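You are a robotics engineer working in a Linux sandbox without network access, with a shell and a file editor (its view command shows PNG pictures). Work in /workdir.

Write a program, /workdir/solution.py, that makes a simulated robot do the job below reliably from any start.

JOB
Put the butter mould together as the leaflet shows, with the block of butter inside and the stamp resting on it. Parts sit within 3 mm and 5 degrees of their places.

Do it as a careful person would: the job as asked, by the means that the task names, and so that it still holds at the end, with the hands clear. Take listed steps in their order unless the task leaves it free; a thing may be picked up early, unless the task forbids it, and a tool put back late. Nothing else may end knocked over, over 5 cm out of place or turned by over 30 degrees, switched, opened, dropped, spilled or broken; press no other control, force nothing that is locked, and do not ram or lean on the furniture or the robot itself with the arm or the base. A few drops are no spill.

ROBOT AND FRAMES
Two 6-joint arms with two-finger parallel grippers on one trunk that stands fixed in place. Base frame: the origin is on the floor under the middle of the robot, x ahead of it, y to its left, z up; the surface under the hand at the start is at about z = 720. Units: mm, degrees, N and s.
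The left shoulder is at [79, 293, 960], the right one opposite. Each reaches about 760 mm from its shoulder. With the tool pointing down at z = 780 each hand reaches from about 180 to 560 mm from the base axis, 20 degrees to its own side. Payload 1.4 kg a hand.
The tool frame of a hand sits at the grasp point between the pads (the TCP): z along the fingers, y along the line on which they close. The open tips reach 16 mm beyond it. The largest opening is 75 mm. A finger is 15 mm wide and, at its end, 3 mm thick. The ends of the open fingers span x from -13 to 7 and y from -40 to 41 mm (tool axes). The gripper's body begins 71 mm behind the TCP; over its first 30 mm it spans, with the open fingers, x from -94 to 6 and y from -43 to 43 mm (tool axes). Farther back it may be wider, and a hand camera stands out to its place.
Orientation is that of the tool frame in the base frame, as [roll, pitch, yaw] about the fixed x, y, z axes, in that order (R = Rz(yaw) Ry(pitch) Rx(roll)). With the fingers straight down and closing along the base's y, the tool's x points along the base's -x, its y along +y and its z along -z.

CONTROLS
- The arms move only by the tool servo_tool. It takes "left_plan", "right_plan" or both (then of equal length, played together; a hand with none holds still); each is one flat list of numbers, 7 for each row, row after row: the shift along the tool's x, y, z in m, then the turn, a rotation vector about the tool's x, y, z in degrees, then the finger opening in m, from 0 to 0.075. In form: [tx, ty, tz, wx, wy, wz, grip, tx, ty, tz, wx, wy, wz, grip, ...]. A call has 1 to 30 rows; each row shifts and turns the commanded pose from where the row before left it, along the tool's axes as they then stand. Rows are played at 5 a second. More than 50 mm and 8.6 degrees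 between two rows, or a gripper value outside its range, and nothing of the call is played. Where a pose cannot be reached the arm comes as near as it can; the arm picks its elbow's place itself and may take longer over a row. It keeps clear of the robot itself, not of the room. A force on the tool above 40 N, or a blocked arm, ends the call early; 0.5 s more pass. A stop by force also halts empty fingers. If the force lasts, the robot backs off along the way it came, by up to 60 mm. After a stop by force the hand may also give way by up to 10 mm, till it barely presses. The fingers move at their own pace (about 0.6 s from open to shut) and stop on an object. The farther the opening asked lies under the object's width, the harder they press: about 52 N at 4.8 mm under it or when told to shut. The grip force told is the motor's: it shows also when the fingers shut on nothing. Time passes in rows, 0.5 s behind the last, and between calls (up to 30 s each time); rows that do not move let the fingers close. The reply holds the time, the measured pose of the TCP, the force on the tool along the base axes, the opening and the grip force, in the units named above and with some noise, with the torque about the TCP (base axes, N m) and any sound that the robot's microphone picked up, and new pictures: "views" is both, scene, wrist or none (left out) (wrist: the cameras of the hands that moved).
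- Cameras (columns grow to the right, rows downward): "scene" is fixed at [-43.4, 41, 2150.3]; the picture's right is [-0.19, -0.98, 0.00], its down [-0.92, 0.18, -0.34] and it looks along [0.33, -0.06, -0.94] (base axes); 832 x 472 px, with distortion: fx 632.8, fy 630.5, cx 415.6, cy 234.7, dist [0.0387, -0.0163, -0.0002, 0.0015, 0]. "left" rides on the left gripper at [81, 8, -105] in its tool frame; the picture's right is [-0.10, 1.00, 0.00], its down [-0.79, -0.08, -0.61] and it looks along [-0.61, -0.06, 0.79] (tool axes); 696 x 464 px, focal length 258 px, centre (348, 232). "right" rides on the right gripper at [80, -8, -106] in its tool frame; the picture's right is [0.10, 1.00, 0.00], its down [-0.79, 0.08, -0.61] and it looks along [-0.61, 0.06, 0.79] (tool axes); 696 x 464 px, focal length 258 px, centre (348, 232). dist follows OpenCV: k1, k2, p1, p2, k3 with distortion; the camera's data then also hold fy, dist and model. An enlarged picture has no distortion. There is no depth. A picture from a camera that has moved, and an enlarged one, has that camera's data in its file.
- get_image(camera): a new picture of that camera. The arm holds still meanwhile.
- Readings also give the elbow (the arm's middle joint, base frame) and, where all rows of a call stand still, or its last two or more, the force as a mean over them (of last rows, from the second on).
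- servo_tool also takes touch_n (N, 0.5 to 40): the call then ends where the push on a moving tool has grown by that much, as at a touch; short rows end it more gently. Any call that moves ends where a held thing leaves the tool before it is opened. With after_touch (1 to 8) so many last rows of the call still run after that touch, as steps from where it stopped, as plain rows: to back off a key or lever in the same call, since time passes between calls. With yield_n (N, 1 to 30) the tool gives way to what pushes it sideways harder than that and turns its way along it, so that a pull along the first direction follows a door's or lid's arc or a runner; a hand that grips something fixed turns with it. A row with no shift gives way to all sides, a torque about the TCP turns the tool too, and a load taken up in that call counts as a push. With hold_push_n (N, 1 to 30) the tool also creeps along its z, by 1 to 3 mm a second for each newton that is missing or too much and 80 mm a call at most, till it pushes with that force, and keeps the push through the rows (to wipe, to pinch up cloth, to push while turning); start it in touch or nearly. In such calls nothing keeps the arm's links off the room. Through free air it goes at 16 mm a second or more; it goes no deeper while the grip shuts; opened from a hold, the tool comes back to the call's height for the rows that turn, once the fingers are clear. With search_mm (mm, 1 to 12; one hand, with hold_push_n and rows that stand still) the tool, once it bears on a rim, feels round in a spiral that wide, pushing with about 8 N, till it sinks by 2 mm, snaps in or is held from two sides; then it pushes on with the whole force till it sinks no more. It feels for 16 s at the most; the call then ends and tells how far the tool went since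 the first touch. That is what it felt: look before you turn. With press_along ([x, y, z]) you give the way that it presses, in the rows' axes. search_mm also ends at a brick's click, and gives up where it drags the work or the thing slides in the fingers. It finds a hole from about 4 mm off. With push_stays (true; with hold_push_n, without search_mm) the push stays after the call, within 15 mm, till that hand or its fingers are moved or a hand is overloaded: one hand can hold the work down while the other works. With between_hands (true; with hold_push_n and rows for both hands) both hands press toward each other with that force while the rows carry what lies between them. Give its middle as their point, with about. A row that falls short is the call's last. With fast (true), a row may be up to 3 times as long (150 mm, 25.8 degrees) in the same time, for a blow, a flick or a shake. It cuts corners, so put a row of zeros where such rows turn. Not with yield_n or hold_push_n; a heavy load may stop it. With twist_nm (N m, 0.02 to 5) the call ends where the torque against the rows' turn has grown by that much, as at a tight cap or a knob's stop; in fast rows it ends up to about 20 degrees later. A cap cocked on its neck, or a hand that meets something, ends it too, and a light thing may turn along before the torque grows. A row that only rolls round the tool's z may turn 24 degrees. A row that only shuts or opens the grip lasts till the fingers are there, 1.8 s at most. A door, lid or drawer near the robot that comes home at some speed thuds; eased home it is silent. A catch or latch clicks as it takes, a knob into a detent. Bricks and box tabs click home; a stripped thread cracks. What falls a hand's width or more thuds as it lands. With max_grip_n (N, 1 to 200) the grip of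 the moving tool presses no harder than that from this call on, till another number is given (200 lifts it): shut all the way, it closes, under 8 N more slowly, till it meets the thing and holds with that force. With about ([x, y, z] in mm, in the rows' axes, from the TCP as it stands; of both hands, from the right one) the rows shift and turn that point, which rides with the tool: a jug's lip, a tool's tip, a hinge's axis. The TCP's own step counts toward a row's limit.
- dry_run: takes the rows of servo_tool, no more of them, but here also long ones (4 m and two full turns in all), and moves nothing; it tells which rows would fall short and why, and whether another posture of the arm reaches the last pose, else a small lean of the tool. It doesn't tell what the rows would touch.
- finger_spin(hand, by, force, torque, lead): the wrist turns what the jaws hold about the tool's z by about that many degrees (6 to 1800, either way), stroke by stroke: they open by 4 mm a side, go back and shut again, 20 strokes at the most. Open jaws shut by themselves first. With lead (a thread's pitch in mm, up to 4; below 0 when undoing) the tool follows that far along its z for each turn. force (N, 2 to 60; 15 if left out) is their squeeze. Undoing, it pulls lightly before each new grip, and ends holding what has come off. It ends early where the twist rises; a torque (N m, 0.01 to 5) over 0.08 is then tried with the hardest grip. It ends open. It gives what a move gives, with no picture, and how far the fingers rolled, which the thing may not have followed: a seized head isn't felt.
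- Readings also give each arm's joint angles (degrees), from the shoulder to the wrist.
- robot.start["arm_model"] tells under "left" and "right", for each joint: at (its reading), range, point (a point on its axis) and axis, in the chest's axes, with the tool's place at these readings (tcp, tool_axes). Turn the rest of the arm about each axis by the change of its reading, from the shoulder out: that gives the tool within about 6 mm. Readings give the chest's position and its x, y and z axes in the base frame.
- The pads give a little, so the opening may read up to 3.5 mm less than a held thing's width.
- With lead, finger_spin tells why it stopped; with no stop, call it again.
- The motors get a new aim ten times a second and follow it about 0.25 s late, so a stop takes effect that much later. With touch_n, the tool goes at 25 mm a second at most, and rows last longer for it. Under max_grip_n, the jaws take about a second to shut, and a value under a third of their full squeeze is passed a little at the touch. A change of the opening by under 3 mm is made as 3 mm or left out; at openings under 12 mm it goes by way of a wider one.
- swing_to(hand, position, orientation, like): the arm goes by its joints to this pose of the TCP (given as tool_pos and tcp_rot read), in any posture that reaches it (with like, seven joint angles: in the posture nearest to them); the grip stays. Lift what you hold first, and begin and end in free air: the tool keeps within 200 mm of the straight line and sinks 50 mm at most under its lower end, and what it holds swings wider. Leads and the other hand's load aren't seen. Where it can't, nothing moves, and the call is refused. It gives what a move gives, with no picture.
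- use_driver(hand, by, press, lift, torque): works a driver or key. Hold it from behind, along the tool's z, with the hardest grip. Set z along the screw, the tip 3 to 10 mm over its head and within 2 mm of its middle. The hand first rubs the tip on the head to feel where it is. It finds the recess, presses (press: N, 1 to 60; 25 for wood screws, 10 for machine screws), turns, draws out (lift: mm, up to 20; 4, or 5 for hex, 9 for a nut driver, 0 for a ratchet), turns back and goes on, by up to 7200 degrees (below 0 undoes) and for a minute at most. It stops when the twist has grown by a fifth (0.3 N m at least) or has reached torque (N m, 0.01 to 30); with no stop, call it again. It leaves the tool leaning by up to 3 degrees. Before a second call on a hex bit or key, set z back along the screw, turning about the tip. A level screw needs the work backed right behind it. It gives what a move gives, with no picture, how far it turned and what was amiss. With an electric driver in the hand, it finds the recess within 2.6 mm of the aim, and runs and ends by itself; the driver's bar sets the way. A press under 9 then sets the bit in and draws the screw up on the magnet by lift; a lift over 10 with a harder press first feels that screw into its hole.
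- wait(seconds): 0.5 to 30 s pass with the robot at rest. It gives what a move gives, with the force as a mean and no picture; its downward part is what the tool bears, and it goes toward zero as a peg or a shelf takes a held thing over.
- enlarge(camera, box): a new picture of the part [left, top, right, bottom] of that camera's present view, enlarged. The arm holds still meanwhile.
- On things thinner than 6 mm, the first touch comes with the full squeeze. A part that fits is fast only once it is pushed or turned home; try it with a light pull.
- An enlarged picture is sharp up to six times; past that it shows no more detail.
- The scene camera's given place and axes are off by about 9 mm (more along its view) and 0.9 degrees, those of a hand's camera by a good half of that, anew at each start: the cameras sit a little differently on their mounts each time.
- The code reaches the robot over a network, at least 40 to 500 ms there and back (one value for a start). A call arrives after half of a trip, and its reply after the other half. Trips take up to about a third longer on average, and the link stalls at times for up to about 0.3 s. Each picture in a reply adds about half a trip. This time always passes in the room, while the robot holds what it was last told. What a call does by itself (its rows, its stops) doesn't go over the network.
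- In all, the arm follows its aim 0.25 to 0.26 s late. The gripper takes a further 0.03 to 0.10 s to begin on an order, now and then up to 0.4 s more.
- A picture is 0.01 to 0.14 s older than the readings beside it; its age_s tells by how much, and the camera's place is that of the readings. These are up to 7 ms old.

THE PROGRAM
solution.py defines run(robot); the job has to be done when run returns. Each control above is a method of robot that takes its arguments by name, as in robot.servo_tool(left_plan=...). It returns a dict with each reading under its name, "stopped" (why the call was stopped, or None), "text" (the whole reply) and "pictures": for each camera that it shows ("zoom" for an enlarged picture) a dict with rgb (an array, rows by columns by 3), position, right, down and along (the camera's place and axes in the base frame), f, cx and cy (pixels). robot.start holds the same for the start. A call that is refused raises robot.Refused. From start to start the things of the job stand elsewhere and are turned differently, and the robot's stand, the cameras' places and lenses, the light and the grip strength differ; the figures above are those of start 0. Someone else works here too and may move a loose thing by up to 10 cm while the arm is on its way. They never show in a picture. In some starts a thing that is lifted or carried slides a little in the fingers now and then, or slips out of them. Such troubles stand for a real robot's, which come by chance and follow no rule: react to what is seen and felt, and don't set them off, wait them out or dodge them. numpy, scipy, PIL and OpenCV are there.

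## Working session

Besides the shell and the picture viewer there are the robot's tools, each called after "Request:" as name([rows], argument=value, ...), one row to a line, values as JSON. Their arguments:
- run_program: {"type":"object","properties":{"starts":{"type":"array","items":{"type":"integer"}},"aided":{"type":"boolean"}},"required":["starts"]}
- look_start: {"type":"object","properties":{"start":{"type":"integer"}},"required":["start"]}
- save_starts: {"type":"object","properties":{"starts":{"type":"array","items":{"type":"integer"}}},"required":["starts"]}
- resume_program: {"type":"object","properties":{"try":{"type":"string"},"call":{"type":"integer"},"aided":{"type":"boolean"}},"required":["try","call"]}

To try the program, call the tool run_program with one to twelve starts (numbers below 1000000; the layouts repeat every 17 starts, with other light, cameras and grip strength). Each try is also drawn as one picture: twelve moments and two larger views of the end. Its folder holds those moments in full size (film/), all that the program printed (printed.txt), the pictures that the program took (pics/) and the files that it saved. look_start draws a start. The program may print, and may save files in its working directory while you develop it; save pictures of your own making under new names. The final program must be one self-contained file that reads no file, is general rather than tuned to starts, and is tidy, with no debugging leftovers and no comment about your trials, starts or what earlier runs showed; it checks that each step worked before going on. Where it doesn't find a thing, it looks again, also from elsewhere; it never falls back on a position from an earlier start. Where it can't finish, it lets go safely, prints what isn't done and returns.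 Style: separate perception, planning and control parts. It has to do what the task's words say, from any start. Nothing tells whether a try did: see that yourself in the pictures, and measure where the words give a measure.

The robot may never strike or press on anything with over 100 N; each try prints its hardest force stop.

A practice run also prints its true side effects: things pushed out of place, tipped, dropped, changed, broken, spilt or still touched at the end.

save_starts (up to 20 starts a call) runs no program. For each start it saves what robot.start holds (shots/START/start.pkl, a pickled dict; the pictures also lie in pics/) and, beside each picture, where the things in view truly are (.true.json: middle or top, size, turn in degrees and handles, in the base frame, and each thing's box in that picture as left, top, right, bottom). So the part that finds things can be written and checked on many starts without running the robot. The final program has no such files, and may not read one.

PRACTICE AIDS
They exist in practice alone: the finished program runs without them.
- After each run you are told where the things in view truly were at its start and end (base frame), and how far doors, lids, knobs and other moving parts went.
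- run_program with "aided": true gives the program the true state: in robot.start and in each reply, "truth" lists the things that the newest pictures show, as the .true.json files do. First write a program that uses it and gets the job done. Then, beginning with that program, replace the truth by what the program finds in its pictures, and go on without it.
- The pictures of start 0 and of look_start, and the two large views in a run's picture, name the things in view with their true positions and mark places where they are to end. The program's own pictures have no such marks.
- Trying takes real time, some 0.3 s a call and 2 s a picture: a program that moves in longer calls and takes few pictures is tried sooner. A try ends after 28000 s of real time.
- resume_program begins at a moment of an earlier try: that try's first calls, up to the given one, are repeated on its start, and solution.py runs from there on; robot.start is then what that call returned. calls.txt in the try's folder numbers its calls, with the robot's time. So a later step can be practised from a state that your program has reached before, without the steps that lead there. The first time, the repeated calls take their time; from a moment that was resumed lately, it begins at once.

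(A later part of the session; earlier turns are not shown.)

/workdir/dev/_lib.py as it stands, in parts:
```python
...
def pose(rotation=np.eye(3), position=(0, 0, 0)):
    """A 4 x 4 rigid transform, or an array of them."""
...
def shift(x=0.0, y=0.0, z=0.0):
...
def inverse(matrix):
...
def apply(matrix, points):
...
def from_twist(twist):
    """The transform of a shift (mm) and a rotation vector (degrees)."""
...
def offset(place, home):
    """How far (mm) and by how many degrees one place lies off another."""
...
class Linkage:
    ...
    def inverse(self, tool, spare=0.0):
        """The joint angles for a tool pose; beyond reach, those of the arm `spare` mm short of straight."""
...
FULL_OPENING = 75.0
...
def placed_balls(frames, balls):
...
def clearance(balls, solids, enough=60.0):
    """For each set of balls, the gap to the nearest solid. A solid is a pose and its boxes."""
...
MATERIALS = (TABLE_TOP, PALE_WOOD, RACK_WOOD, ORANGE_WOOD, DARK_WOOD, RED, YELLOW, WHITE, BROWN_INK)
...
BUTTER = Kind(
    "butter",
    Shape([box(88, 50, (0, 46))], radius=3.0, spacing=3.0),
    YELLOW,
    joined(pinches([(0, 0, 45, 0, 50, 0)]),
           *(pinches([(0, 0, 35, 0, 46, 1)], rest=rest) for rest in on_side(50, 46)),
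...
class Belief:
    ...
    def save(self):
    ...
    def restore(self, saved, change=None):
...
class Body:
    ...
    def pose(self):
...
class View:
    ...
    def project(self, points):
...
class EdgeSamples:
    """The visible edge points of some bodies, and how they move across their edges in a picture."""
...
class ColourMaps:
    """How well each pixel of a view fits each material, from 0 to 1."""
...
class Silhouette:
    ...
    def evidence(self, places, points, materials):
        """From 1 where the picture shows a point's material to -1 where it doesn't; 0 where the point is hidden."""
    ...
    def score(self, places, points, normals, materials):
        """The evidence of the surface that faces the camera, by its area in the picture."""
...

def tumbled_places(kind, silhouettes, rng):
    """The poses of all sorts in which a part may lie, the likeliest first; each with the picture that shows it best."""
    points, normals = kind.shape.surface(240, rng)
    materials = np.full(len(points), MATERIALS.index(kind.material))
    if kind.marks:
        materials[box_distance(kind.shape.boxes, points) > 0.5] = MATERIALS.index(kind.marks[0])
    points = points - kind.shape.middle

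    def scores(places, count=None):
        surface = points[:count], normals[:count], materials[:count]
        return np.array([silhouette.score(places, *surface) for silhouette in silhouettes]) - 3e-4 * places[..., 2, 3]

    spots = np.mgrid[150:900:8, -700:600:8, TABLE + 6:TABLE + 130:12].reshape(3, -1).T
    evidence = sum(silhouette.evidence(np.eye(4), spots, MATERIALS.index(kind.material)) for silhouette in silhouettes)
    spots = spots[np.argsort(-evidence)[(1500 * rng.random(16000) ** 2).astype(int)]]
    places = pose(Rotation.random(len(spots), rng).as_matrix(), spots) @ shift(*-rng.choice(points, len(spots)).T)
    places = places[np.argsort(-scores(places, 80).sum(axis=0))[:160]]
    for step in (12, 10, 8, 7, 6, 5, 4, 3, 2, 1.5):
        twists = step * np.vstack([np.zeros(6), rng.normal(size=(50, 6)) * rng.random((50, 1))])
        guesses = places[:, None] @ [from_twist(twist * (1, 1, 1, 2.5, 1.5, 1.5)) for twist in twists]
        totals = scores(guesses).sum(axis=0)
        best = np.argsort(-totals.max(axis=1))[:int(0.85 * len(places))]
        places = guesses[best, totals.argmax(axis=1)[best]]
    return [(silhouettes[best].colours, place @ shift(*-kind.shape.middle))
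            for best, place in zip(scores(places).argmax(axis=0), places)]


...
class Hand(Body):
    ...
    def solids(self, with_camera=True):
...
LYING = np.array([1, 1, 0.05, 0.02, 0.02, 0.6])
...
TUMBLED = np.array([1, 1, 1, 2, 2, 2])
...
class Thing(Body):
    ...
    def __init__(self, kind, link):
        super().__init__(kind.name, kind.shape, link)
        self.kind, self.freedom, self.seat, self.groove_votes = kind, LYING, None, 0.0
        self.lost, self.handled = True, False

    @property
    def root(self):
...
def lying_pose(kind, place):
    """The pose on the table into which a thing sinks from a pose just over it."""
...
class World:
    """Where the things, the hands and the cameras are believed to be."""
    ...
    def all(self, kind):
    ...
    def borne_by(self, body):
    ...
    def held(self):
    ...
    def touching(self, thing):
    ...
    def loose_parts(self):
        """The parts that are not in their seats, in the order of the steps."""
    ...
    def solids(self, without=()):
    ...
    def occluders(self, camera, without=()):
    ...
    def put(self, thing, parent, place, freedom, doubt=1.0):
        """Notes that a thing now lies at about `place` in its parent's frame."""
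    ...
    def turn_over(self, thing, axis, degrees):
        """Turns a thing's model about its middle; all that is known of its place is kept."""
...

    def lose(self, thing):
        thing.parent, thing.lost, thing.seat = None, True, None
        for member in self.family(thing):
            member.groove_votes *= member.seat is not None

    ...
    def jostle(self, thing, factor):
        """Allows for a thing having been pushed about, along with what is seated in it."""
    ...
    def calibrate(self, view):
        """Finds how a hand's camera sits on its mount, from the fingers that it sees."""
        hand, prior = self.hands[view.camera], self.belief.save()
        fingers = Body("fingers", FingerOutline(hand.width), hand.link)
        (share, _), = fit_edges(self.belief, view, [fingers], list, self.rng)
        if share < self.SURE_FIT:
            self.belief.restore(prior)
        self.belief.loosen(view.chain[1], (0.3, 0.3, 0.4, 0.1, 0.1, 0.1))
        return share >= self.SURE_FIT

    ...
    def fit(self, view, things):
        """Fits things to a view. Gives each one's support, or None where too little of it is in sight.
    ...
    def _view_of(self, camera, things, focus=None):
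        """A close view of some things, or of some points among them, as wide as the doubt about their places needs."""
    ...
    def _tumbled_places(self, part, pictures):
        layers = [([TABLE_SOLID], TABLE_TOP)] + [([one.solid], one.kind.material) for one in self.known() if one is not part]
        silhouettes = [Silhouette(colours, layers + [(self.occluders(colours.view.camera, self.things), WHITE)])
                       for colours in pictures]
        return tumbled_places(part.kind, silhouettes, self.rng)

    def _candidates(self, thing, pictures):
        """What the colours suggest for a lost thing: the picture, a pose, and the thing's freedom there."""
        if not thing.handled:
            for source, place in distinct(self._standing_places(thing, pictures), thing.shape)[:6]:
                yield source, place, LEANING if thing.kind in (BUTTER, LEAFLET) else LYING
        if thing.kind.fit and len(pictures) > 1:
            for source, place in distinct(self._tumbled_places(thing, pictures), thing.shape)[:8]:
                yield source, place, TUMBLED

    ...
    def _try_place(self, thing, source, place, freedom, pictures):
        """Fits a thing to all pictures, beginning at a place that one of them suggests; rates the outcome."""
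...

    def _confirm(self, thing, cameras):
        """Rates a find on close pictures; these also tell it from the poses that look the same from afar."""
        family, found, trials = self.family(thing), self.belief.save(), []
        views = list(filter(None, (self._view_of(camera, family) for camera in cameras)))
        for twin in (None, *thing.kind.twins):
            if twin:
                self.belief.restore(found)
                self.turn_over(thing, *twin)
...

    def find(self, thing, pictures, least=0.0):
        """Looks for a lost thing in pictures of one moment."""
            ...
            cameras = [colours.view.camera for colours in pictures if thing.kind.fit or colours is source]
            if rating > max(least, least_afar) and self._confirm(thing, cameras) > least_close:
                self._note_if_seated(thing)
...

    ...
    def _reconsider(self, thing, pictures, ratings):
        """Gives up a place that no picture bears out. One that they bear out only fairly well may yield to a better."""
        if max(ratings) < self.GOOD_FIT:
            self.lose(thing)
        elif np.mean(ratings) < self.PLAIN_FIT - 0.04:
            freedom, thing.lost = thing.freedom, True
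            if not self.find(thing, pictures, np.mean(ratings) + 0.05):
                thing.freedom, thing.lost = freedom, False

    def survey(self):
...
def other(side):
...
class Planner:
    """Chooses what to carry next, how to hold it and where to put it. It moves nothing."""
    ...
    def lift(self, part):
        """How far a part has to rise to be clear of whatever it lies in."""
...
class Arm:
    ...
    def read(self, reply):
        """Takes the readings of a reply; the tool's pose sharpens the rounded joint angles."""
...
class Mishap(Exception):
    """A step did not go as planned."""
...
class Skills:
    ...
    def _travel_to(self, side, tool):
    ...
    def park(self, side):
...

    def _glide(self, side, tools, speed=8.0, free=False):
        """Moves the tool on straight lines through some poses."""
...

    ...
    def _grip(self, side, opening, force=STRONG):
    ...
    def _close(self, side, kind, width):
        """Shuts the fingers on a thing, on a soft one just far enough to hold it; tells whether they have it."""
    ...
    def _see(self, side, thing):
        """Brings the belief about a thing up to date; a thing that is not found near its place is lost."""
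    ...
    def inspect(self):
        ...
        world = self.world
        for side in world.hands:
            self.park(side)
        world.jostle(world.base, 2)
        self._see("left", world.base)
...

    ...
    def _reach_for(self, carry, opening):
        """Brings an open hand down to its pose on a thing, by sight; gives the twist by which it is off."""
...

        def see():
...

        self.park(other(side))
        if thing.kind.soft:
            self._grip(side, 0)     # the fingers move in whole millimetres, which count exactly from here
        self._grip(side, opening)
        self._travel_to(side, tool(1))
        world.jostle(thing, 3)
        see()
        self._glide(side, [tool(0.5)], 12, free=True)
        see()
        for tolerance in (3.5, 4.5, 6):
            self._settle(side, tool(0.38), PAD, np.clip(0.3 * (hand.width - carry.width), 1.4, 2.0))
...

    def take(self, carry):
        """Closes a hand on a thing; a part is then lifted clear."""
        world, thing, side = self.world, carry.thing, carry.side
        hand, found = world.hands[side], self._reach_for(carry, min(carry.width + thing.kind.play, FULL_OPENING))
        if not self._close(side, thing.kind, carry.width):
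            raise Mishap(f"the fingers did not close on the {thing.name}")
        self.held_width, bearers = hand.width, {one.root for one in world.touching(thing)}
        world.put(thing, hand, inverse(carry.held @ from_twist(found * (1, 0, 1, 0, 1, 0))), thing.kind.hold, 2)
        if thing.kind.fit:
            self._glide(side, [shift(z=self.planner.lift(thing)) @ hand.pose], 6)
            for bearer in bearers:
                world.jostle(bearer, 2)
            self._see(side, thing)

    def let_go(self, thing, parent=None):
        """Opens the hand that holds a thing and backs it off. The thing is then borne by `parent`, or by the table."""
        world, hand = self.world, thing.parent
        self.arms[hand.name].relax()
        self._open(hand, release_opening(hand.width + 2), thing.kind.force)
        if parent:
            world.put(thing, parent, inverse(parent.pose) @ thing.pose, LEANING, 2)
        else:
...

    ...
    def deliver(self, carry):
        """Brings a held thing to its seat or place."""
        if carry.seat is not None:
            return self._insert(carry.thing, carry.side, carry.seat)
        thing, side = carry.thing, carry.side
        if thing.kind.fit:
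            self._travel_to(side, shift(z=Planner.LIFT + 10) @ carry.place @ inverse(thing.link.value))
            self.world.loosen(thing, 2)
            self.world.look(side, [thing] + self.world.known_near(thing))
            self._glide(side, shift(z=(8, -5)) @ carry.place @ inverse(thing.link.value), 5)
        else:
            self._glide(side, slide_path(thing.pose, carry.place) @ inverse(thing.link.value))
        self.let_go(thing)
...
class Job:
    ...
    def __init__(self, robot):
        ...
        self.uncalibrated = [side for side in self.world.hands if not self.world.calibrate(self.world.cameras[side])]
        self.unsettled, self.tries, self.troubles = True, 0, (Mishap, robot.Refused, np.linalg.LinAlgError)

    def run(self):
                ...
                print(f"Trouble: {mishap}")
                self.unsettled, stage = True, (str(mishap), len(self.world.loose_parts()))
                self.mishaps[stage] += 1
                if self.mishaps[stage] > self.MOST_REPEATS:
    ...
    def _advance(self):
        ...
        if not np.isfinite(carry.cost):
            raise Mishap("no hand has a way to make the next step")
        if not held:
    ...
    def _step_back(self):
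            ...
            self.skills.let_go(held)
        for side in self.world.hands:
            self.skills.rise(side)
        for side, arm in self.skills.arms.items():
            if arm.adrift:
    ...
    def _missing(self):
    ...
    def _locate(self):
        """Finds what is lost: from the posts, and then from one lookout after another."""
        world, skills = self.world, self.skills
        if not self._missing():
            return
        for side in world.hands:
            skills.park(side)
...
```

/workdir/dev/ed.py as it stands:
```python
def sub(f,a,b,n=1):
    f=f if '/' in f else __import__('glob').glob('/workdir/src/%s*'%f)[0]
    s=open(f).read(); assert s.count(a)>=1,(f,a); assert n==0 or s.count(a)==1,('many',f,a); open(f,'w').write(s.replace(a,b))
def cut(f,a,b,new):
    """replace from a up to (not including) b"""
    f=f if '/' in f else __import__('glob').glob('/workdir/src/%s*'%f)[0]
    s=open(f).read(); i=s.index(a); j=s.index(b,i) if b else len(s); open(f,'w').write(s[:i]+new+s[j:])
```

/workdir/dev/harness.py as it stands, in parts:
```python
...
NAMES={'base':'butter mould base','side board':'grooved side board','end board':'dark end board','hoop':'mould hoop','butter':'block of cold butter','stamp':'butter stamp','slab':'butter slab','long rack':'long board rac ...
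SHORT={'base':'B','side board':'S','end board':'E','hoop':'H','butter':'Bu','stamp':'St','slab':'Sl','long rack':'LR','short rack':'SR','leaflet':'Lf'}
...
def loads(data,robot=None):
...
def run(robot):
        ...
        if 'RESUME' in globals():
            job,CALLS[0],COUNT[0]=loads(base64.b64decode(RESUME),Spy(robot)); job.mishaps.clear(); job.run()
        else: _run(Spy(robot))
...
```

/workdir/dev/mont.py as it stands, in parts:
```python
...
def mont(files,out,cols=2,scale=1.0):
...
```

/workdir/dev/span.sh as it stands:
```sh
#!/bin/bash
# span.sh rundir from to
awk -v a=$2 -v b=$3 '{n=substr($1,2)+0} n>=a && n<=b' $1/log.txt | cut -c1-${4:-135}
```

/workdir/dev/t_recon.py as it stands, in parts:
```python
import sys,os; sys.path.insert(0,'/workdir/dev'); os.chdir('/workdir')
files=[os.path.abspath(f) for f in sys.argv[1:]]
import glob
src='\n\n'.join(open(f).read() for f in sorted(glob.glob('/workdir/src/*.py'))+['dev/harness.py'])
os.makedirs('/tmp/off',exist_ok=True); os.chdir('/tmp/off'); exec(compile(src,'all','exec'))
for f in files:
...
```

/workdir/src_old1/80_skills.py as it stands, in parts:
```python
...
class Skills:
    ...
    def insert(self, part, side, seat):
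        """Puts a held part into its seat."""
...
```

```bash
cd /workdir && python3 - <<'EOF'
import sys; sys.path.insert(0,'dev')
from ed import *
sub('80','''        self.park(other(side))
        if thing.kind.soft:
            self._grip(side, 0) ''','''        if thing is not world.held():
            self.park(other(side))
        if thing.kind.soft:
            self._grip(side, 0) ''')
cut('80','''    def take(self, carry):''','''    def let_go''','''    def take(self, carry):
        """Closes a hand on a thing; a part is then lifted clear, or left by the other hand if that has it."""
        world, thing, side, giver = self.world, carry.thing, carry.side, carry.thing.parent
        hand, found = world.hands[side], self._reach_for(carry, min(carry.width + thing.kind.play, FULL_OPENING))
        if not self._close(side, thing.kind, carry.width):
            raise Mishap(f"the fingers did not close on the {thing.name}")
        self.held_width, bearers = hand.width, {one.root for one in world.touching(thing)}
        world.put(thing, hand, inverse(carry.held @ from_twist(found * (1, 0, 1, 0, 1, 0))), thing.kind.hold, 2)
        if not thing.kind.fit:
            return
        if isinstance(giver, Hand):
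            self._grip(giver.name, FULL_OPENING)
            self._glide(giver.name, [giver.pose @ shift(z=-60)])
        else:
            self._glide(side, [shift(z=self.planner.lift(thing)) @ hand.pose], 6)
        for bearer in bearers:
            world.jostle(bearer, 2)
        self._see(side, thing)

''')
sub('80','''        thing, side = carry.thing, carry.side
        if thing.kind.fit:
            self._travel_to(side, shift(z=Planner.LIFT + 10)''','''        thing, side = carry.thing, carry.side
        if carry.sequel:
            self.park(other(side))
            self._travel_to(side, carry.place @ inverse(thing.link.value))
            self.take(carry.sequel)
            return self.deliver(carry.sequel)
        if thing.kind.fit:
            self._travel_to(side, shift(z=Planner.LIFT + 10)''')
sub('80','''"""Brings a held thing to its seat or place."""''','''"""Brings a held thing to its seat, to the other hand or to its place on the table."""''')
sub('80','''    def _glide(self''','''    def park_both(self):
        for side, hand in sorted(self.world.hands.items(), key=lambda pair: len(self.world.borne_by(pair[1]))):
            self.park(side)

    def _glide(self'''.replace('for side, hand in sorted(self.world.hands.items(), key=lambda pair: len(self.world.borne_by(pair[1]))):\n            self.park(side)','for hand in sorted(self.world.hands.values(), key=lambda hand: len(self.world.borne_by(hand))):\n            self.park(hand.name)'))
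sub('80','''        for side in world.hands:
            self.park(side)
        world.jostle(world.base, 2)''','''        self.park_both()
        world.jostle(world.base, 2)''')
sub('90','''        for side in world.hands:
            skills.park(side)
        self.uncal''','''        skills.park_both()
        self.in_doubt = bool(self.in_doubt and world.held())
        self.uncal''')
sub('90','''                for side in self.world.hands:
                    self.skills.park(side)
                return''','''                return self.skills.park_both()''')
sub('90','''        """Finds what is lost: from the posts, and then from one lookout after another."""
        world, skills = self.world, self.skills
        if not self._missing():
            return
''','''        """Checks all places after a mishap, and finds what is lost: from the posts, then from one lookout after another."""
        world, skills = self.world, self.skills
        if not self.in_doubt and not self._missing():
            return
''')
sub('90','''        self.unsettled, self.tries, self.troubles = True, 0, (Mishap, robot.Refused, np.linalg.LinAlgError)
''','''        self.unsettled, self.in_doubt, self.tries = True, True, 0
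        self.troubles = (Mishap, robot.Refused, np.linalg.LinAlgError)
''')
sub('90','''                self.unsettled, stage = True, (str(mishap), len(self.world.loose_parts()))
''','''                self.unsettled, self.in_doubt = True, self.in_doubt or not isinstance(mishap, Surprise)
                stage = str(mishap), len(self.world.loose_parts())
''')
sub('dev/harness.py',"job.mishaps.clear(); job.run()","job.mishaps.clear(); job.__dict__.setdefault('in_doubt',False); job.run()")
EOF
sh dev/span.sh runs/037_start50 385 450 150 | grep -v grooves | grep -v "B=" | cut -c1-130
```

```text
[385 766s]    look 221 r E=1.00 E(8,1,2)
[385 766s]  taken, width 9.1 N 52.4 in hand [0.2 0.3 1.8 0.2 0.2 0.4]
[385 766s]  > deliver
[385 766s] TEST DROP at row 5 of 16
[387 769s] SOUND [('heard', 'thud')]
[388 771s] MISHAP the end board left the fingers in travel
[388 771s]  > rise
[388 771s]  > rise
[396 779s]    look 225 s E=0.79 E(5,2,-2)
[396 779s]    look 226 l E=0.33 E(5,2,-2)
[396 779s]    look 227 r E=0.83 E(5,4,-4)
[396 779s]    look 228 s E=0.78 E(7,2,-2)
[396 779s]    look 229 l E=0.28 E(7,2,-2)
[396 779s]    look 230 r E=0.82 E(7,7,-9)
[396 779s]  find end board True [361.3  47.8 718.9] -154 tilt 87 (5,4,-4)
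[396 779s]      ratings Ts77 Ts75 Ts75 Ts75
[396 779s]  survey 233 lost []
[396 779s] === PLAN end board left cost 11.9 [  1.6  17.   30.6 -81.3  32.3 -29.6] TABLE [ 379.  -170.4] [221.4 152.6] x
[399 810s]    look 234 l E=0.70 E(4,4,-4)
[401 812s]    look 235 l E=0.54 E(4,4,-3)
[402 812s]    look 236 l E=0.61 E(3,2,5)
[409 826s]    look 237 l E=0.78 E(3,2,6)
[411 829s] MISHAP the fingers did not close on the end board in take
[411 829s]  > rise
[412 835s]  > rise
[412 835s] === PLAN end board left cost 4.4 [ -0.   12.1  36.5 -31.3  31.3  86. ] TABLE [370.7  74.4] [ 33.5 116. ] z
[415 856s]    look 238 l E=0.53 E(5,-6,-1)
[416 856s]    look 239 l E=0.42 E(5,-6,-1)
[417 856s]    look 240 r E=0.66 E(1,0,0)
[419 859s]    look 241 l E=0.71 E(5,-5,-8)
[424 870s]    look 242 l E=0.77 E(4,-4,-5)
[428 878s]    look 243 l E=0.79 E(4,-3,-5)
[431 882s] MISHAP the fingers did not close on the end board in take
[431 882s]  > rise
[433 890s]  > rise
[433 890s] === PLAN end board left cost 12.4 [-24.2  17.9  73.5 -80.   66.4  53. ] SHOVE [350.6   5.6] [42.3  0. ] y
[436 896s]    look 244 l E=0.61 E(2,-2,-7)
[437 896s]    look 245 l E=0.47 E(2,-2,-7)
[438 896s]    look 246 r E=0.81 E(5,8,-9)
[440 898s]    look 247 l E=0.77 E(4,7,-9)
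[443 903s]    look 248 l E=0.65 E(4,7,-9)
[444 903s]    look 249 l E=0.74 E(6,-2,-14)
[444 903s] MISHAP the end board lies otherwise than thought in _advance
[444 903s]  > rise
[445 909s]  > rise
[445 909s] === PLAN NO WAY
[445 909s] MISHAP no hand has a way to make the next step in _advance
[445 909s]  > rise
[445 909s]  > rise
[445 909s] === PLAN NO WAY
[445 909s] MISHAP no hand has a way to make the next step in _advance
[445 909s]  > rise
[445 909s]  > rise
[445 909s] === PLAN NO WAY
[445 909s] MISHAP no hand has a way to make the next step in _advance
[445 909s]  > rise
[445 909s]  > rise
[446 918s] FINAL S[ -0.2 -33.3 767. ]180 S[  0.2  33.3 767. ]0 E[-194.1   -1.5  725. ]78 E[-52.2   0.5 772. ]-1 H[453.3 -27.3 728.
[446 918s] END real 1608 s cpu 218 s
```

```bash
cd /workdir && d=runs/037_start50; python3 dev/mont.py /tmp/m.jpg 4 0.58 $d/ov_22[567].jpg $d/ov_23[4567].jpg $d/ov_24[0369].jpg $d/ov_232.jpg
```

```text
(no output)
```

View /tmp/m.jpg

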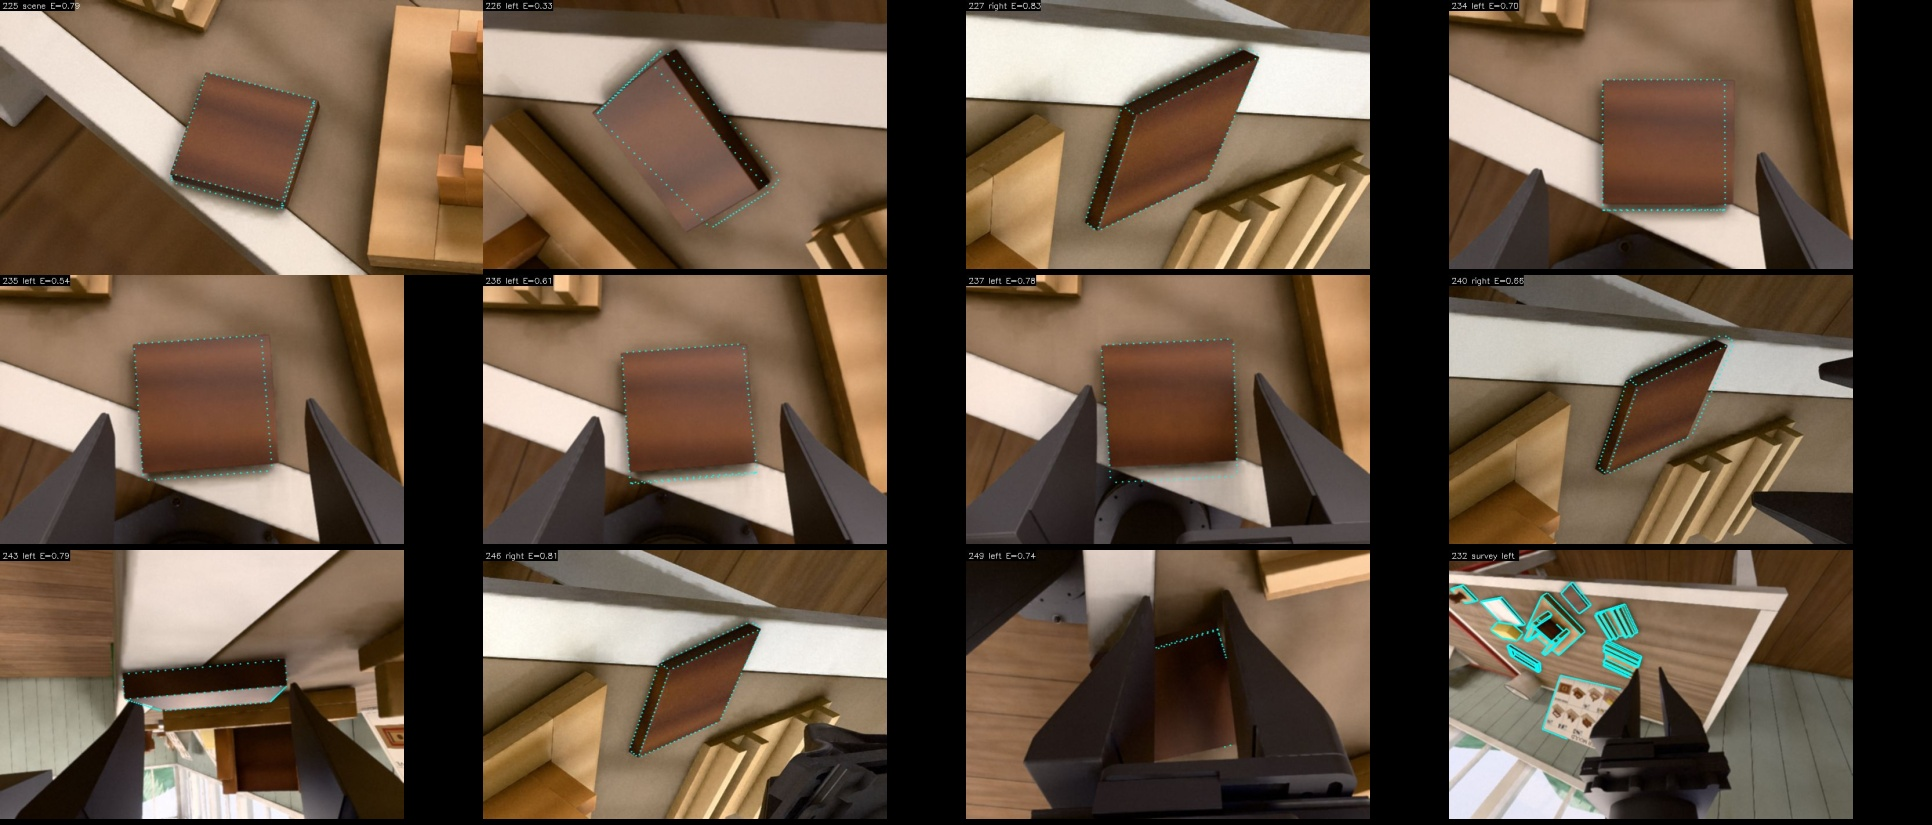

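```bash
cd /workdir && python3 - <<'EOF'
import sys; sys.path.insert(0,'dev')
from ed import *
cut('40','''    def _confirm(self''','''    def find(self''','''    def confirm(self, thing, cameras):
        """Rates a find on close pictures. These also tell it from poses that look the same from afar, and if it lies flat."""
        family, found, trials = self.family(thing), (thing.freedom, self.belief.save()), []
        views = list(filter(None, (self._view_of(camera, family) for camera in cameras)))
        for twin, flat in itertools.product((None, *thing.kind.twins), {False, thing.freedom is TUMBLED}):
            thing.freedom = found[0]
            self.belief.restore(found[1])
            if twin:
                self.turn_over(thing, *twin)
            if thing.kind.reversible and thing.pose[:3, 2] @ (-0.5, 0, 1) < -0.1:
                self.turn_over(thing, "y", 180)
            if flat and (offset(lying_pose(thing.kind, thing.pose), thing.pose) > (18, 12)).any():
                continue
            if flat:
                self.put(thing, None, lying_pose(thing.kind, thing.pose), LYING, 5)
            supports = [share for share in (self.fit(view, family)[thing] for view in views) if share is not None] or [0]
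            favour = abs(thing.pose[2, 2]) * (0.03 if thing.handled else 0.4) + 0.05 * flat + 0.02 * (not twin)
            trials.append((np.mean(supports) + favour, np.mean(sorted(supports)[-2:]), thing.freedom, self.belief.save()))
        _, support, thing.freedom, state = max(trials, key=lambda trial: trial[0])
        self.belief.restore(state)
        return support

''')
sub('40','self._confirm(','self.confirm(')
sub('80','''        world.jostle(thing, 3)
        see()
''','''        world.jostle(thing, 3)
        if thing.handled and thing.kind.reversible and thing.parent is None:
            world.confirm(thing, [side, other(side)])
        see()
''')
sub('90','''        self.in_doubt = bool(self.in_doubt and world.held())
''','''        self.in_doubt = False
''')
sub('90','''        if not self.in_doubt and not self._missing():''','''        if not self._missing() and (world.held() or not self.in_doubt):''')
sub('90','''            raise Mishap("no hand has a way to make the next step")''','''            for part in self.world.loose_parts():
                if part.handled and part is not held:
                    self.world.lose(part)
            raise Mishap("no hand has a way to make the next step")''')
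EOF
sh dev/span.sh runs/037_start47 525 600 150 | grep -v grooves | grep -v "B=" | cut -c1-130 | head -70
```

```text
[525 1113s]    look 233 r St=0.94 St(-4,0,1)
[529 1118s]    look 234 r St=0.92 St(-4,1,2)
[529 1118s]  taken, width 28.8 N 50.8 in hand [ 0.5  0.1  0.2  0.  -0.8 -0. ]
[529 1118s]  > deliver
[529 1118s] TEST DROP at row 11 of 18
[532 1125s] MISHAP the stamp left the fingers in travel
[532 1125s]  > rise
[532 1125s]  > rise
[537 1130s]  find stamp False   
[537 1130s]      ratings Ts0 Ts0 Ts0 Ts0 Ts0 Tl44 Ts48 Ts0
[537 1130s]  survey 240 lost ['stamp']
[544 1140s]    look 244 s St=0.23 St(-12,426,-47)
[544 1140s]    look 245 l St=0.53 St(-13,427,-45)
[544 1140s]    look 246 r St=0.30 St(-13,427,-45)
[547 1140s]    look 247 s St=0.27 St(-17,431,-39)
[547 1140s]    look 248 l St=0.31 St(-17,431,-39)
[547 1140s]    look 249 r St=0.56 St(-21,446,-40)
[547 1140s]  find stamp False   
[547 1140s]      ratings Ts65 Ts45 Tl58 Ts0 Ts42 Ts61 Tl56 Tl58
[547 1140s]  survey 252 lost ['stamp']
[552 1154s]  find stamp False   
[552 1154s]      ratings Ts0 Ts0 Ts0 Ts0 Ts0 Ts0 Ts0 Ts0
[552 1154s]  survey 258 lost ['stamp']
[557 1168s]  find stamp False   
[557 1168s]      ratings Ts0 Tl0 Tr0 Tl0 Tl0 Tl0 Tl0 Tl0
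[557 1168s]  survey 264 lost ['stamp']
[565 1184s]    look 268 s St=0.17 St(82,737,-22)
[565 1184s]    look 269 l St=0.38 St(82,737,-22)
[565 1184s]    look 270 r St=- St(82,737,-22)
[565 1184s]  find stamp False   
[565 1184s]      ratings Tl0 Ts0 Ts0 Tl0 Tl56 Tl0 Tl0 Tl0
[565 1184s]  survey 273 lost ['stamp']
[572 1201s]    look 277 s St=0.58 St(-66,350,-24)
[572 1201s]    look 278 r St=0.14 St(-66,350,-24)
[574 1201s]    look 279 s St=0.64 St(-63,349,-39)
[574 1201s]    look 280 r St=0.09 St(-63,349,-39)
[574 1201s]  find stamp False   
[574 1201s]      ratings Ts63 Ts63 Ts66 Ts51
[574 1201s]  survey 283 lost ['stamp']
[579 1218s]  find stamp False   
[579 1218s]      ratings Ts0 Ts0 Ts0 Ts0 Ts0 Tl0 Tl0 Ts0
[579 1218s]  survey 289 lost ['stamp']
[584 1232s]  find stamp False   
[584 1232s]      ratings Ts47 Ts0 Ts0 Ts0 Ts0 Ts0 Tl47 Ts0
[584 1232s]  survey 295 lost ['stamp']
[591 1244s]    look 299 s St=0.14 St(203,754,-19)
[591 1244s]    look 300 l St=0.36 St(203,754,-19)
[591 1244s]  find stamp False   
[591 1244s]      ratings Tl56 Tl0 Tl50 Tl0 Tl0 Tl0 Tl0 Tl0
[591 1244s]  survey 303 lost ['stamp']
[591 1244s] MISHAP the stamp is nowhere to be seen in _advance
[591 1244s]  > rise
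[591 1244s]  > rise
[595 1254s]  find stamp False   
[595 1254s]      ratings Ts0 Ts45 Ts0 Ts0 Ts0 Ts0 Ts45 Ts0
[595 1254s]  survey 309 lost ['stamp']
[599 1263s]  find stamp False   
[599 1263s]      ratings Tl0 Tl0 Tl42 Tl0 Ts42 Tl41 Tl46 Tl0
[599 1263s]  survey 315 lost ['stamp']
```

```bash
cd /workdir && d=runs/037_start47; grep "find stamp True" -B4 -A3 $d/log.txt | tail -8 | cut -c1-150; python3 - <<'EOF'
import cv2,numpy as np
d='/workdir/runs/037_start47/'
ims=[cv2.imread(d+'ov_%03d.jpg'%n) for n in (238,239,240)]
ims=[cv2.resize(i,(int(i.shape[1]*464/i.shape[0]),464)) for i in ims]
cv2.imwrite('/tmp/m.jpg',np.hstack(ims))
EOF
```

```text
[717 1476s]    look 446 l B=0.58 LR=0.97 S=- S=- SR=0.92 E=- E=- H=- Lf=0.98 Bu=- Sl=- B(-4,2,0) Sl(-4,1,-0)
[717 1476s]    look 447 r B=0.76 LR=0.92 S=0.96 S=0.97 SR=0.97 E=0.99 E=0.94 H=0.99 Lf=1.00 Bu=1.00 Sl=1.00 B(-4,2,0) Sl(-4,1,-0)
[719 1476s]    look 448 s St=0.93 St<1,-1,1>
[719 1476s]    look 449 r St=0.69 St<1,-1,1>
[719 1476s]  find stamp True [ 415.2 -259.   739.8] -79 tilt 23 <1,-1,1>
[719 1476s]      ratings Ts0 Ts0 Ts0 Tl0 Ts0 Ts0 Tr86
[719 1476s]  survey 452 lost []
[719 1476s] === PLAN stamp right cost 0.0 [-2.9 -0.8 54.   0.   0.  15. ] SEAT [0. 0.]
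```

View /tmp/m.jpg

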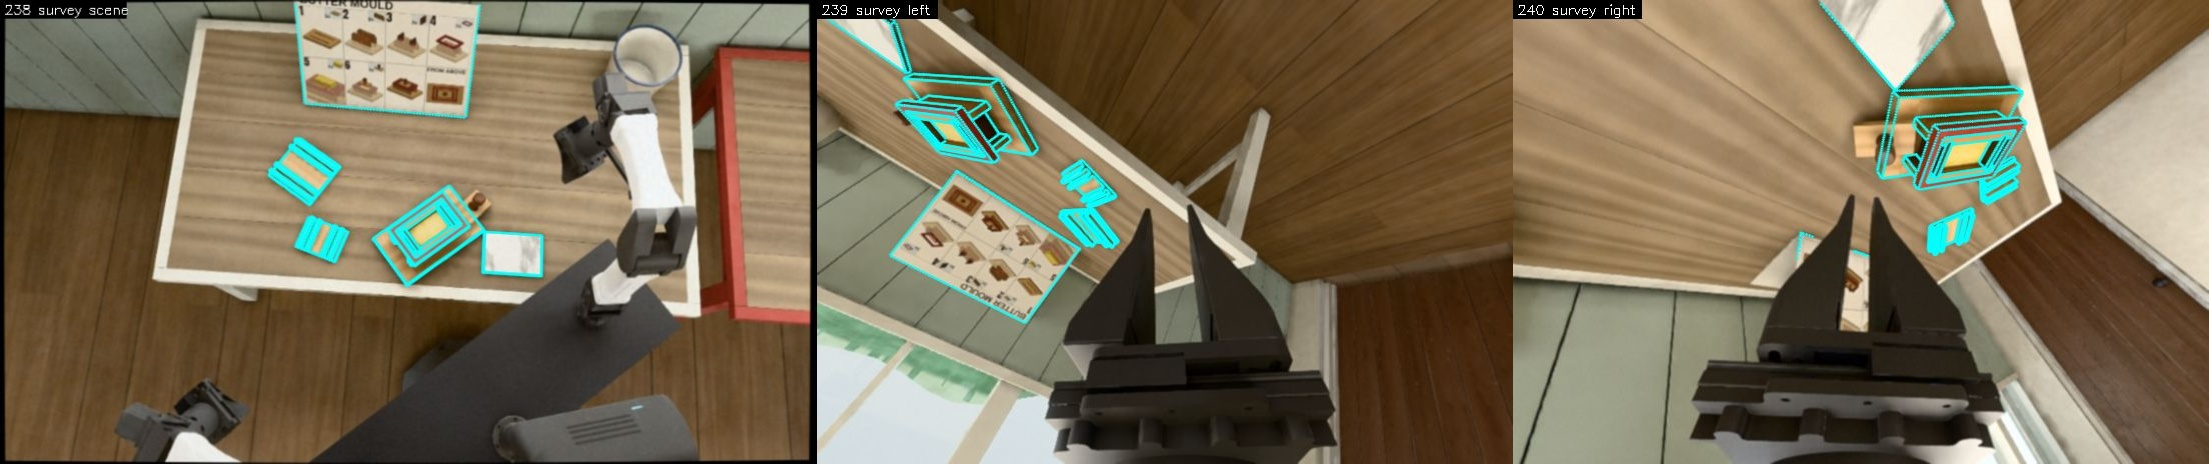

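```bash
cd /workdir && python3 - <<'EOF'
import sys; sys.path.insert(0,'dev')
from ed import *
sub('35','''def tumbled_places(kind, silhouettes, rng):
    """The poses of all sorts in which a part may lie, the likeliest first; each with the picture that shows it best."""
''','''def tumbled_places(kind, silhouettes, origin, reach, rng):
    """The poses of all sorts in which a part may lie, the likeliest first; each with the picture that shows it best.

    It has probably not got farther from `origin` than `reach` mm.
    """
''')
sub('35','''    def scores(places, count=None):
        surface = points[:count], normals[:count], materials[:count]
        return np.array([silhouette.score(places, *surface) for silhouette in silhouettes]) - 3e-4 * places[..., 2, 3]
''','''    def oddness(spots):
        return 3e-4 * spots[..., 2] + 0.1 * (np.linalg.norm((spots - origin)[..., :2], axis=-1) / reach) ** 4

    def scores(places, count=None):
        surface = points[:count], normals[:count], materials[:count]
        return np.array([silhouette.score(places, *surface) for silhouette in silhouettes]) - oddness(places[..., :3, 3])
''')
sub('35','''    evidence = sum(silhouette.evidence(np.eye(4), spots, MATERIALS.index(kind.material)) for silhouette in silhouettes)
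''','''    evidence = sum(one.evidence(np.eye(4), spots, MATERIALS.index(kind.material)) - oddness(spots) for one in silhouettes)
''')
sub('40','''        return tumbled_places(part.kind, silhouettes, self.rng)''','''        return tumbled_places(part.kind, silhouettes, *part.trail, self.rng)''')
sub('40','''        self.lost, self.handled = True, False
''','''        self.lost, self.handled = True, False
        self.trail = np.zeros(3), np.inf    # where it was last known to be, and how far from there it is looked for
''')
sub('40','''    def lose(self, thing):
        thing.parent,''','''    def lose(self, thing):
        thing.trail = thing.pose[:3, 3], 200.0
        thing.parent,''')
sub('40','''        self.belief.restore(prior)
        self.lose(thing)
        return False''','''        self.belief.restore(prior)
        thing.lost, thing.trail = True, (thing.trail[0], 1.15 * thing.trail[1])
        return False''')
sub('40','''        if max(ratings) < self.GOOD_FIT:
            self.lose(thing)
        elif np.mean(ratings) < self.PLAIN_FIT - 0.04:
            freedom, thing.lost = thing.freedom, True
            if not self.find(thing, pictures, np.mean(ratings) + 0.05):
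                thing.freedom, thing.lost = freedom, False
''','''        if np.mean(ratings) > self.PLAIN_FIT - 0.04:
            return
        freedom = thing.freedom
        self.lose(thing)
        if max(ratings) > self.GOOD_FIT and not self.find(thing, pictures, np.mean(ratings) + 0.05):
            thing.freedom, thing.lost = freedom, False
''')
EOF
cat > dev/t_find2.py <<'EOF'
"""t_find2.py reach find_NNN.pkl ...: rank of the first right candidate."""
import sys,os; sys.path.insert(0,'/workdir/dev'); os.chdir('/workdir')
files=[os.path.abspath(f) for f in sys.argv[2:]]
import glob
src='\n\n'.join(open(f).read() for f in sorted(glob.glob('/workdir/src/*.py'))+['dev/harness.py'])
os.makedirs('/tmp/off',exist_ok=True); os.chdir('/tmp/off'); exec(compile(src,'all','exec'))
good=0; out=[]; rng=np.random.default_rng(1)
for f in files:
    w,th,views,STATE['truth']=loads(open(f,'rb').read()); t=time.time()
    T=[t for t in STATE['truth'] if t['name']==NAMES[th.name]]
    o=[apply(x.pose,x.shape.middle) for x in w.all(th.kind) if x is not th and not x.root.lost]
    tr=np.array(max(T,key=lambda t:min([np.linalg.norm(c-t['centre']) for c in o],default=0))['centre'])
    th.trail=tr+rng.normal(size=3)*70,float(sys.argv[1])
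    pics=[ColourMaps(v,w.occluders(v.camera)) for v in views]; prior=w.belief.save(); T=[]; STATE['trials']=[]
    for source,place,fr in w._candidates(th,pics):
        r=w._try_place(th,source,place,fr,pics); T.append((r,np.linalg.norm(apply(th.pose,th.shape.middle)-tr))); w.belief.restore(prior)
        if r>0.82: break
    T.sort(key=lambda t:-t[0]); ok=any(r>0.5 and e<16 for r,e in T[:2]); good+=ok
    out.append('%s%s %s %.0f/%.0f'%('' if ok else '!!',f.split('start')[-1].replace('/find','').replace('.pkl',''),SHORT[th.name],100*T[0][0],T[0][1]))
print(sys.argv[1],good,len(files),' | '.join(o for o in out if o[0]=='!'))
EOF
F=$(ls runs/03[67]*/find_*.pkl); export OMP_NUM_THREADS=1 OPENBLAS_NUM_THREADS=1; (python3 dev/t_find2.py inf $F > /tmp/a.txt 2>&1 &  python3 dev/t_find2.py 200 $F > /tmp/b.txt 2>&1; wait); cat /tmp/a.txt /tmp/b.txt
```

```text
inf 31 51 !!41_060 S 70/16 | !!46_487 Bu 0/9 | !!46_491 Bu 0/13 | !!46_496 Bu 0/7 | !!46_504 Bu 0/3 | !!46_509 Bu 0/15 | !!47_291 E 45/152 | !!47_295 E 53/52 | !!47_537 St 45/472 | !!47_541 St 59/438 | !!47_552 St 64/821 | !!47_557 St 0/424 | !!47_562 St 0/751 | !!47_579 St 0/527 | !!47_584 St 48/734 | !!47_589 St 0/538 | !!47_595 St 45/455 | !!48_098 S 0/17 | !!48_103 S 0/9 | !!48_127 S 0/16
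200 40 51 !!46_487 Bu 0/9 | !!46_491 Bu 0/10 | !!46_496 Bu 0/5 | !!46_504 Bu 0/20 | !!46_509 Bu 0/16 | !!47_291 E 47/146 | !!47_552 St 68/72 | !!47_557 St 71/69 | !!47_579 St 0/207 | !!48_098 S 0/17 | !!48_103 S 0/9
```

```bash
cd /workdir && d=runs/037_start46; sh dev/span.sh $d 478 560 150 | grep -E "===|MISHAP|find|ratings|survey|SEATED|taken" | cut -c1-140; n=$(grep -m1 "survey.*butter" $d/log.txt | awk '{print $4}'); python3 - $n <<'EOF'
import cv2,numpy as np,sys,glob
sys.path.insert(0,'/workdir/dev')
src='\n\n'.join(open(f).read() for f in sorted(glob.glob('/workdir/src/*.py'))+['dev/harness.py'])
import os; os.chdir('/tmp/off'); exec(compile(src,'all','exec'))
w,th,views,STATE['truth']=loads(open('/workdir/runs/037_start46/find_487.pkl','rb').read())
tr=np.array([t for t in STATE['truth'] if t['name']==NAMES[th.name]][0]['centre']); th.trail=tr,200.
pics=[ColourMaps(v,w.occluders(v.camera)) for v in views]; prior=w.belief.save(); STATE['trials']=[]
_r=World._rating
def rr(s,th,c,sup):
    r=_r(s,th,c,sup); print('   ',c.view.camera,sup[th],r); return r
World._rating=rr
tiles=[]
def tile(view):
    im=np.clip(view.image,0,255).astype(np.uint8)[...,::-1]; c=view.project(tr); r=max(30,130*view.focal[0]/apply(inverse(view.pose),tr)[2]); k=130/r
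    im=cv2.warpAffine(im,np.array([[k,0,130-k*c[0]],[0,k,130-k*c[1]]]),(260,260),flags=cv2.INTER_CUBIC)
    for u in EdgeSamples(w.belief,view,[th],w.occluders(view.camera)).pixel: cv2.circle(im,tuple(np.int32(((u-c)*k+130)*16)),10,(255,255,0),-1,cv2.LINE_AA,4)
    return im
for source,place,fr in list(w._candidates(th,pics))[:4]:
    r=w._try_place(th,source,place,fr,pics); print(r,apply(th.pose,th.shape.middle)-tr,clearance(placed_balls(th.pose,th.shape.balls),w.solids([th]))); tiles+=[tile(v) for v in views]; w.belief.restore(prior)
from mont import mont
mont(tiles,'/tmp/m.jpg',6)
EOF
```

```text
[479 952s]  taken, width 47.5 N 5.7 in hand [ 0.4 -0.1 -0.1 -0.1  0.3 -0. ]
[482 960s] MISHAP the butter left the fingers in travel
[487 966s]  find butter False   
[487 966s]      ratings Tr0 Tr0 Tr0 Tr0 Tr0 Tr0 Tr0 Tr0
[487 966s]  survey 216 lost ['butter']
[491 977s]  find butter False   
[491 977s]      ratings Tr0 Tr0 Tr0 Tr0 Tr0 Tr0 Tr0 Tr0
[491 977s]  survey 222 lost ['butter']
[499 991s]  find butter False   
[499 991s]      ratings Tr0 Tr0 Tr68 Tr0 Tr0 Tr0 Tr0 Tr0
[499 991s]  survey 234 lost ['butter']
[504 1008s]  find butter False   
[504 1008s]      ratings Tr0 Tl0 Tl0 Tl0 Tr0 Tr0 Tl0 Tl0
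[504 1008s]  survey 240 lost ['butter']
[509 1024s]  find butter False   
[509 1024s]      ratings Tr0 Tr0 Tr0 Tr0 Tr0 Tr0 Tr0 Tr0
[509 1024s]  survey 246 lost ['butter']
[517 1042s]  find butter True [ 424.1 -145.9  741.9] 102 tilt 0 <0,-2,-0>
[517 1042s]      ratings Tl0 Tl78 Tr0 Tr0 Tl80 Tl0 Tr0 Tr0
[517 1042s]  survey 258 lost []
[517 1042s] === PLAN stamp right cost 0.0 [   2.9    0.8   54.    -0.    -0.  -165. ] SEAT [0. 0.]
[530 1075s]  taken, width 28.8 N 54.0 in hand [ 0.3  0.1  0.5 -0.2 -0.1  0.7]
[533 1083s] MISHAP the stamp left the fingers in travel
[541 1089s]  find stamp True [ 411.  -317.9  721. ] 102 tilt 0 (-10,-7,1)
[541 1089s]      ratings Tr90
[541 1089s]  survey 271 lost []
[541 1089s] === PLAN stamp right cost 0.0 [   2.6    1.5   54.    -0.    -0.  -150. ] SEAT [0. 0.]
[553 1117s]  taken, width 28.4 N 54.5 in hand [-0.2 -0.4  1.5  0.1 -0.2 -0.5]
    right None None
0.0 [ 8.5  0.5 -6. ] -13.693518051383592
    right None None
0.0 [24.8 -3.4 -3.2] -28.410299084521057
    right None None
0.0 [ 1.2  0.8 -5.1] -8.760029576164811
    right None None
0.0 [ 8.   2.3 -9.2] -16.35068507369624
```

View /tmp/m.jpg

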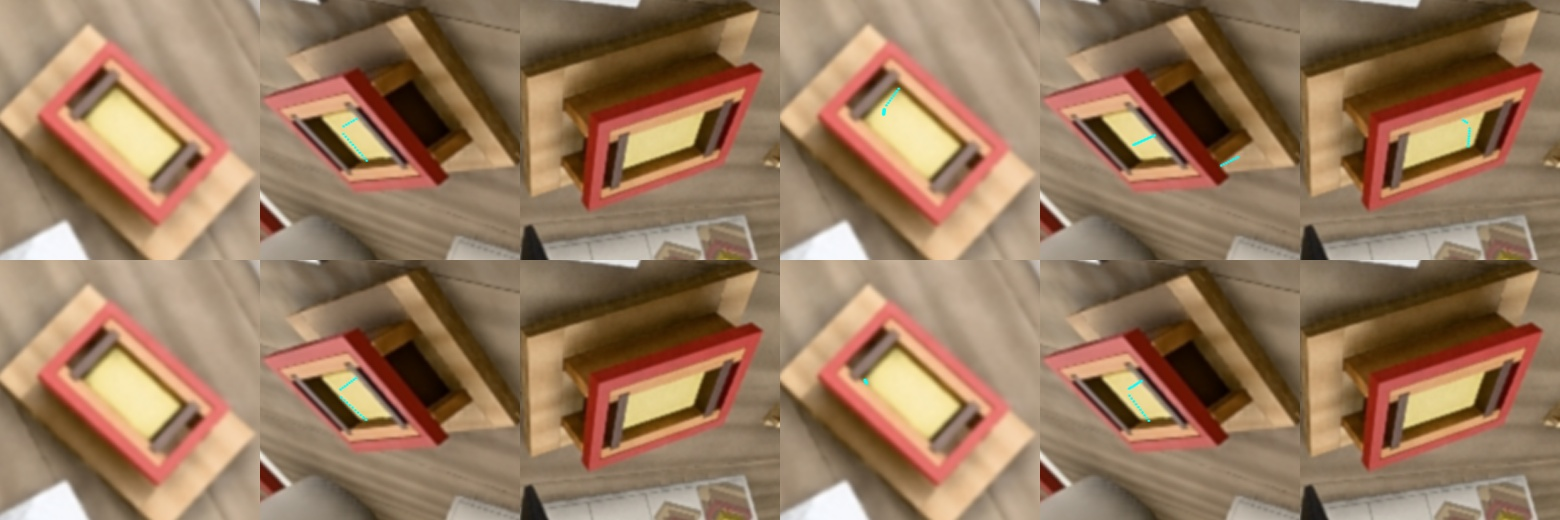

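```bash
cd /workdir && python3 - <<'EOF'
import sys; sys.path.insert(0,'dev')
from ed import *
sub('40','''        if thing.kind.fit and len(pictures) > 1:
''','''        elif thing.kind is BUTTER and not self.base.lost:
            yield pictures[0], self.base.pose @ BUTTER.fit.seats[0][0], 0.3 * LYING
        if thing.kind.fit and len(pictures) > 1:
''')
EOF
python3 dev/t_find2.py 200 runs/037_start46/find_{487,491,496,504,509}.pkl $(ls runs/037_start45/find_49*.pkl)
```

```text
200 6 6 
```

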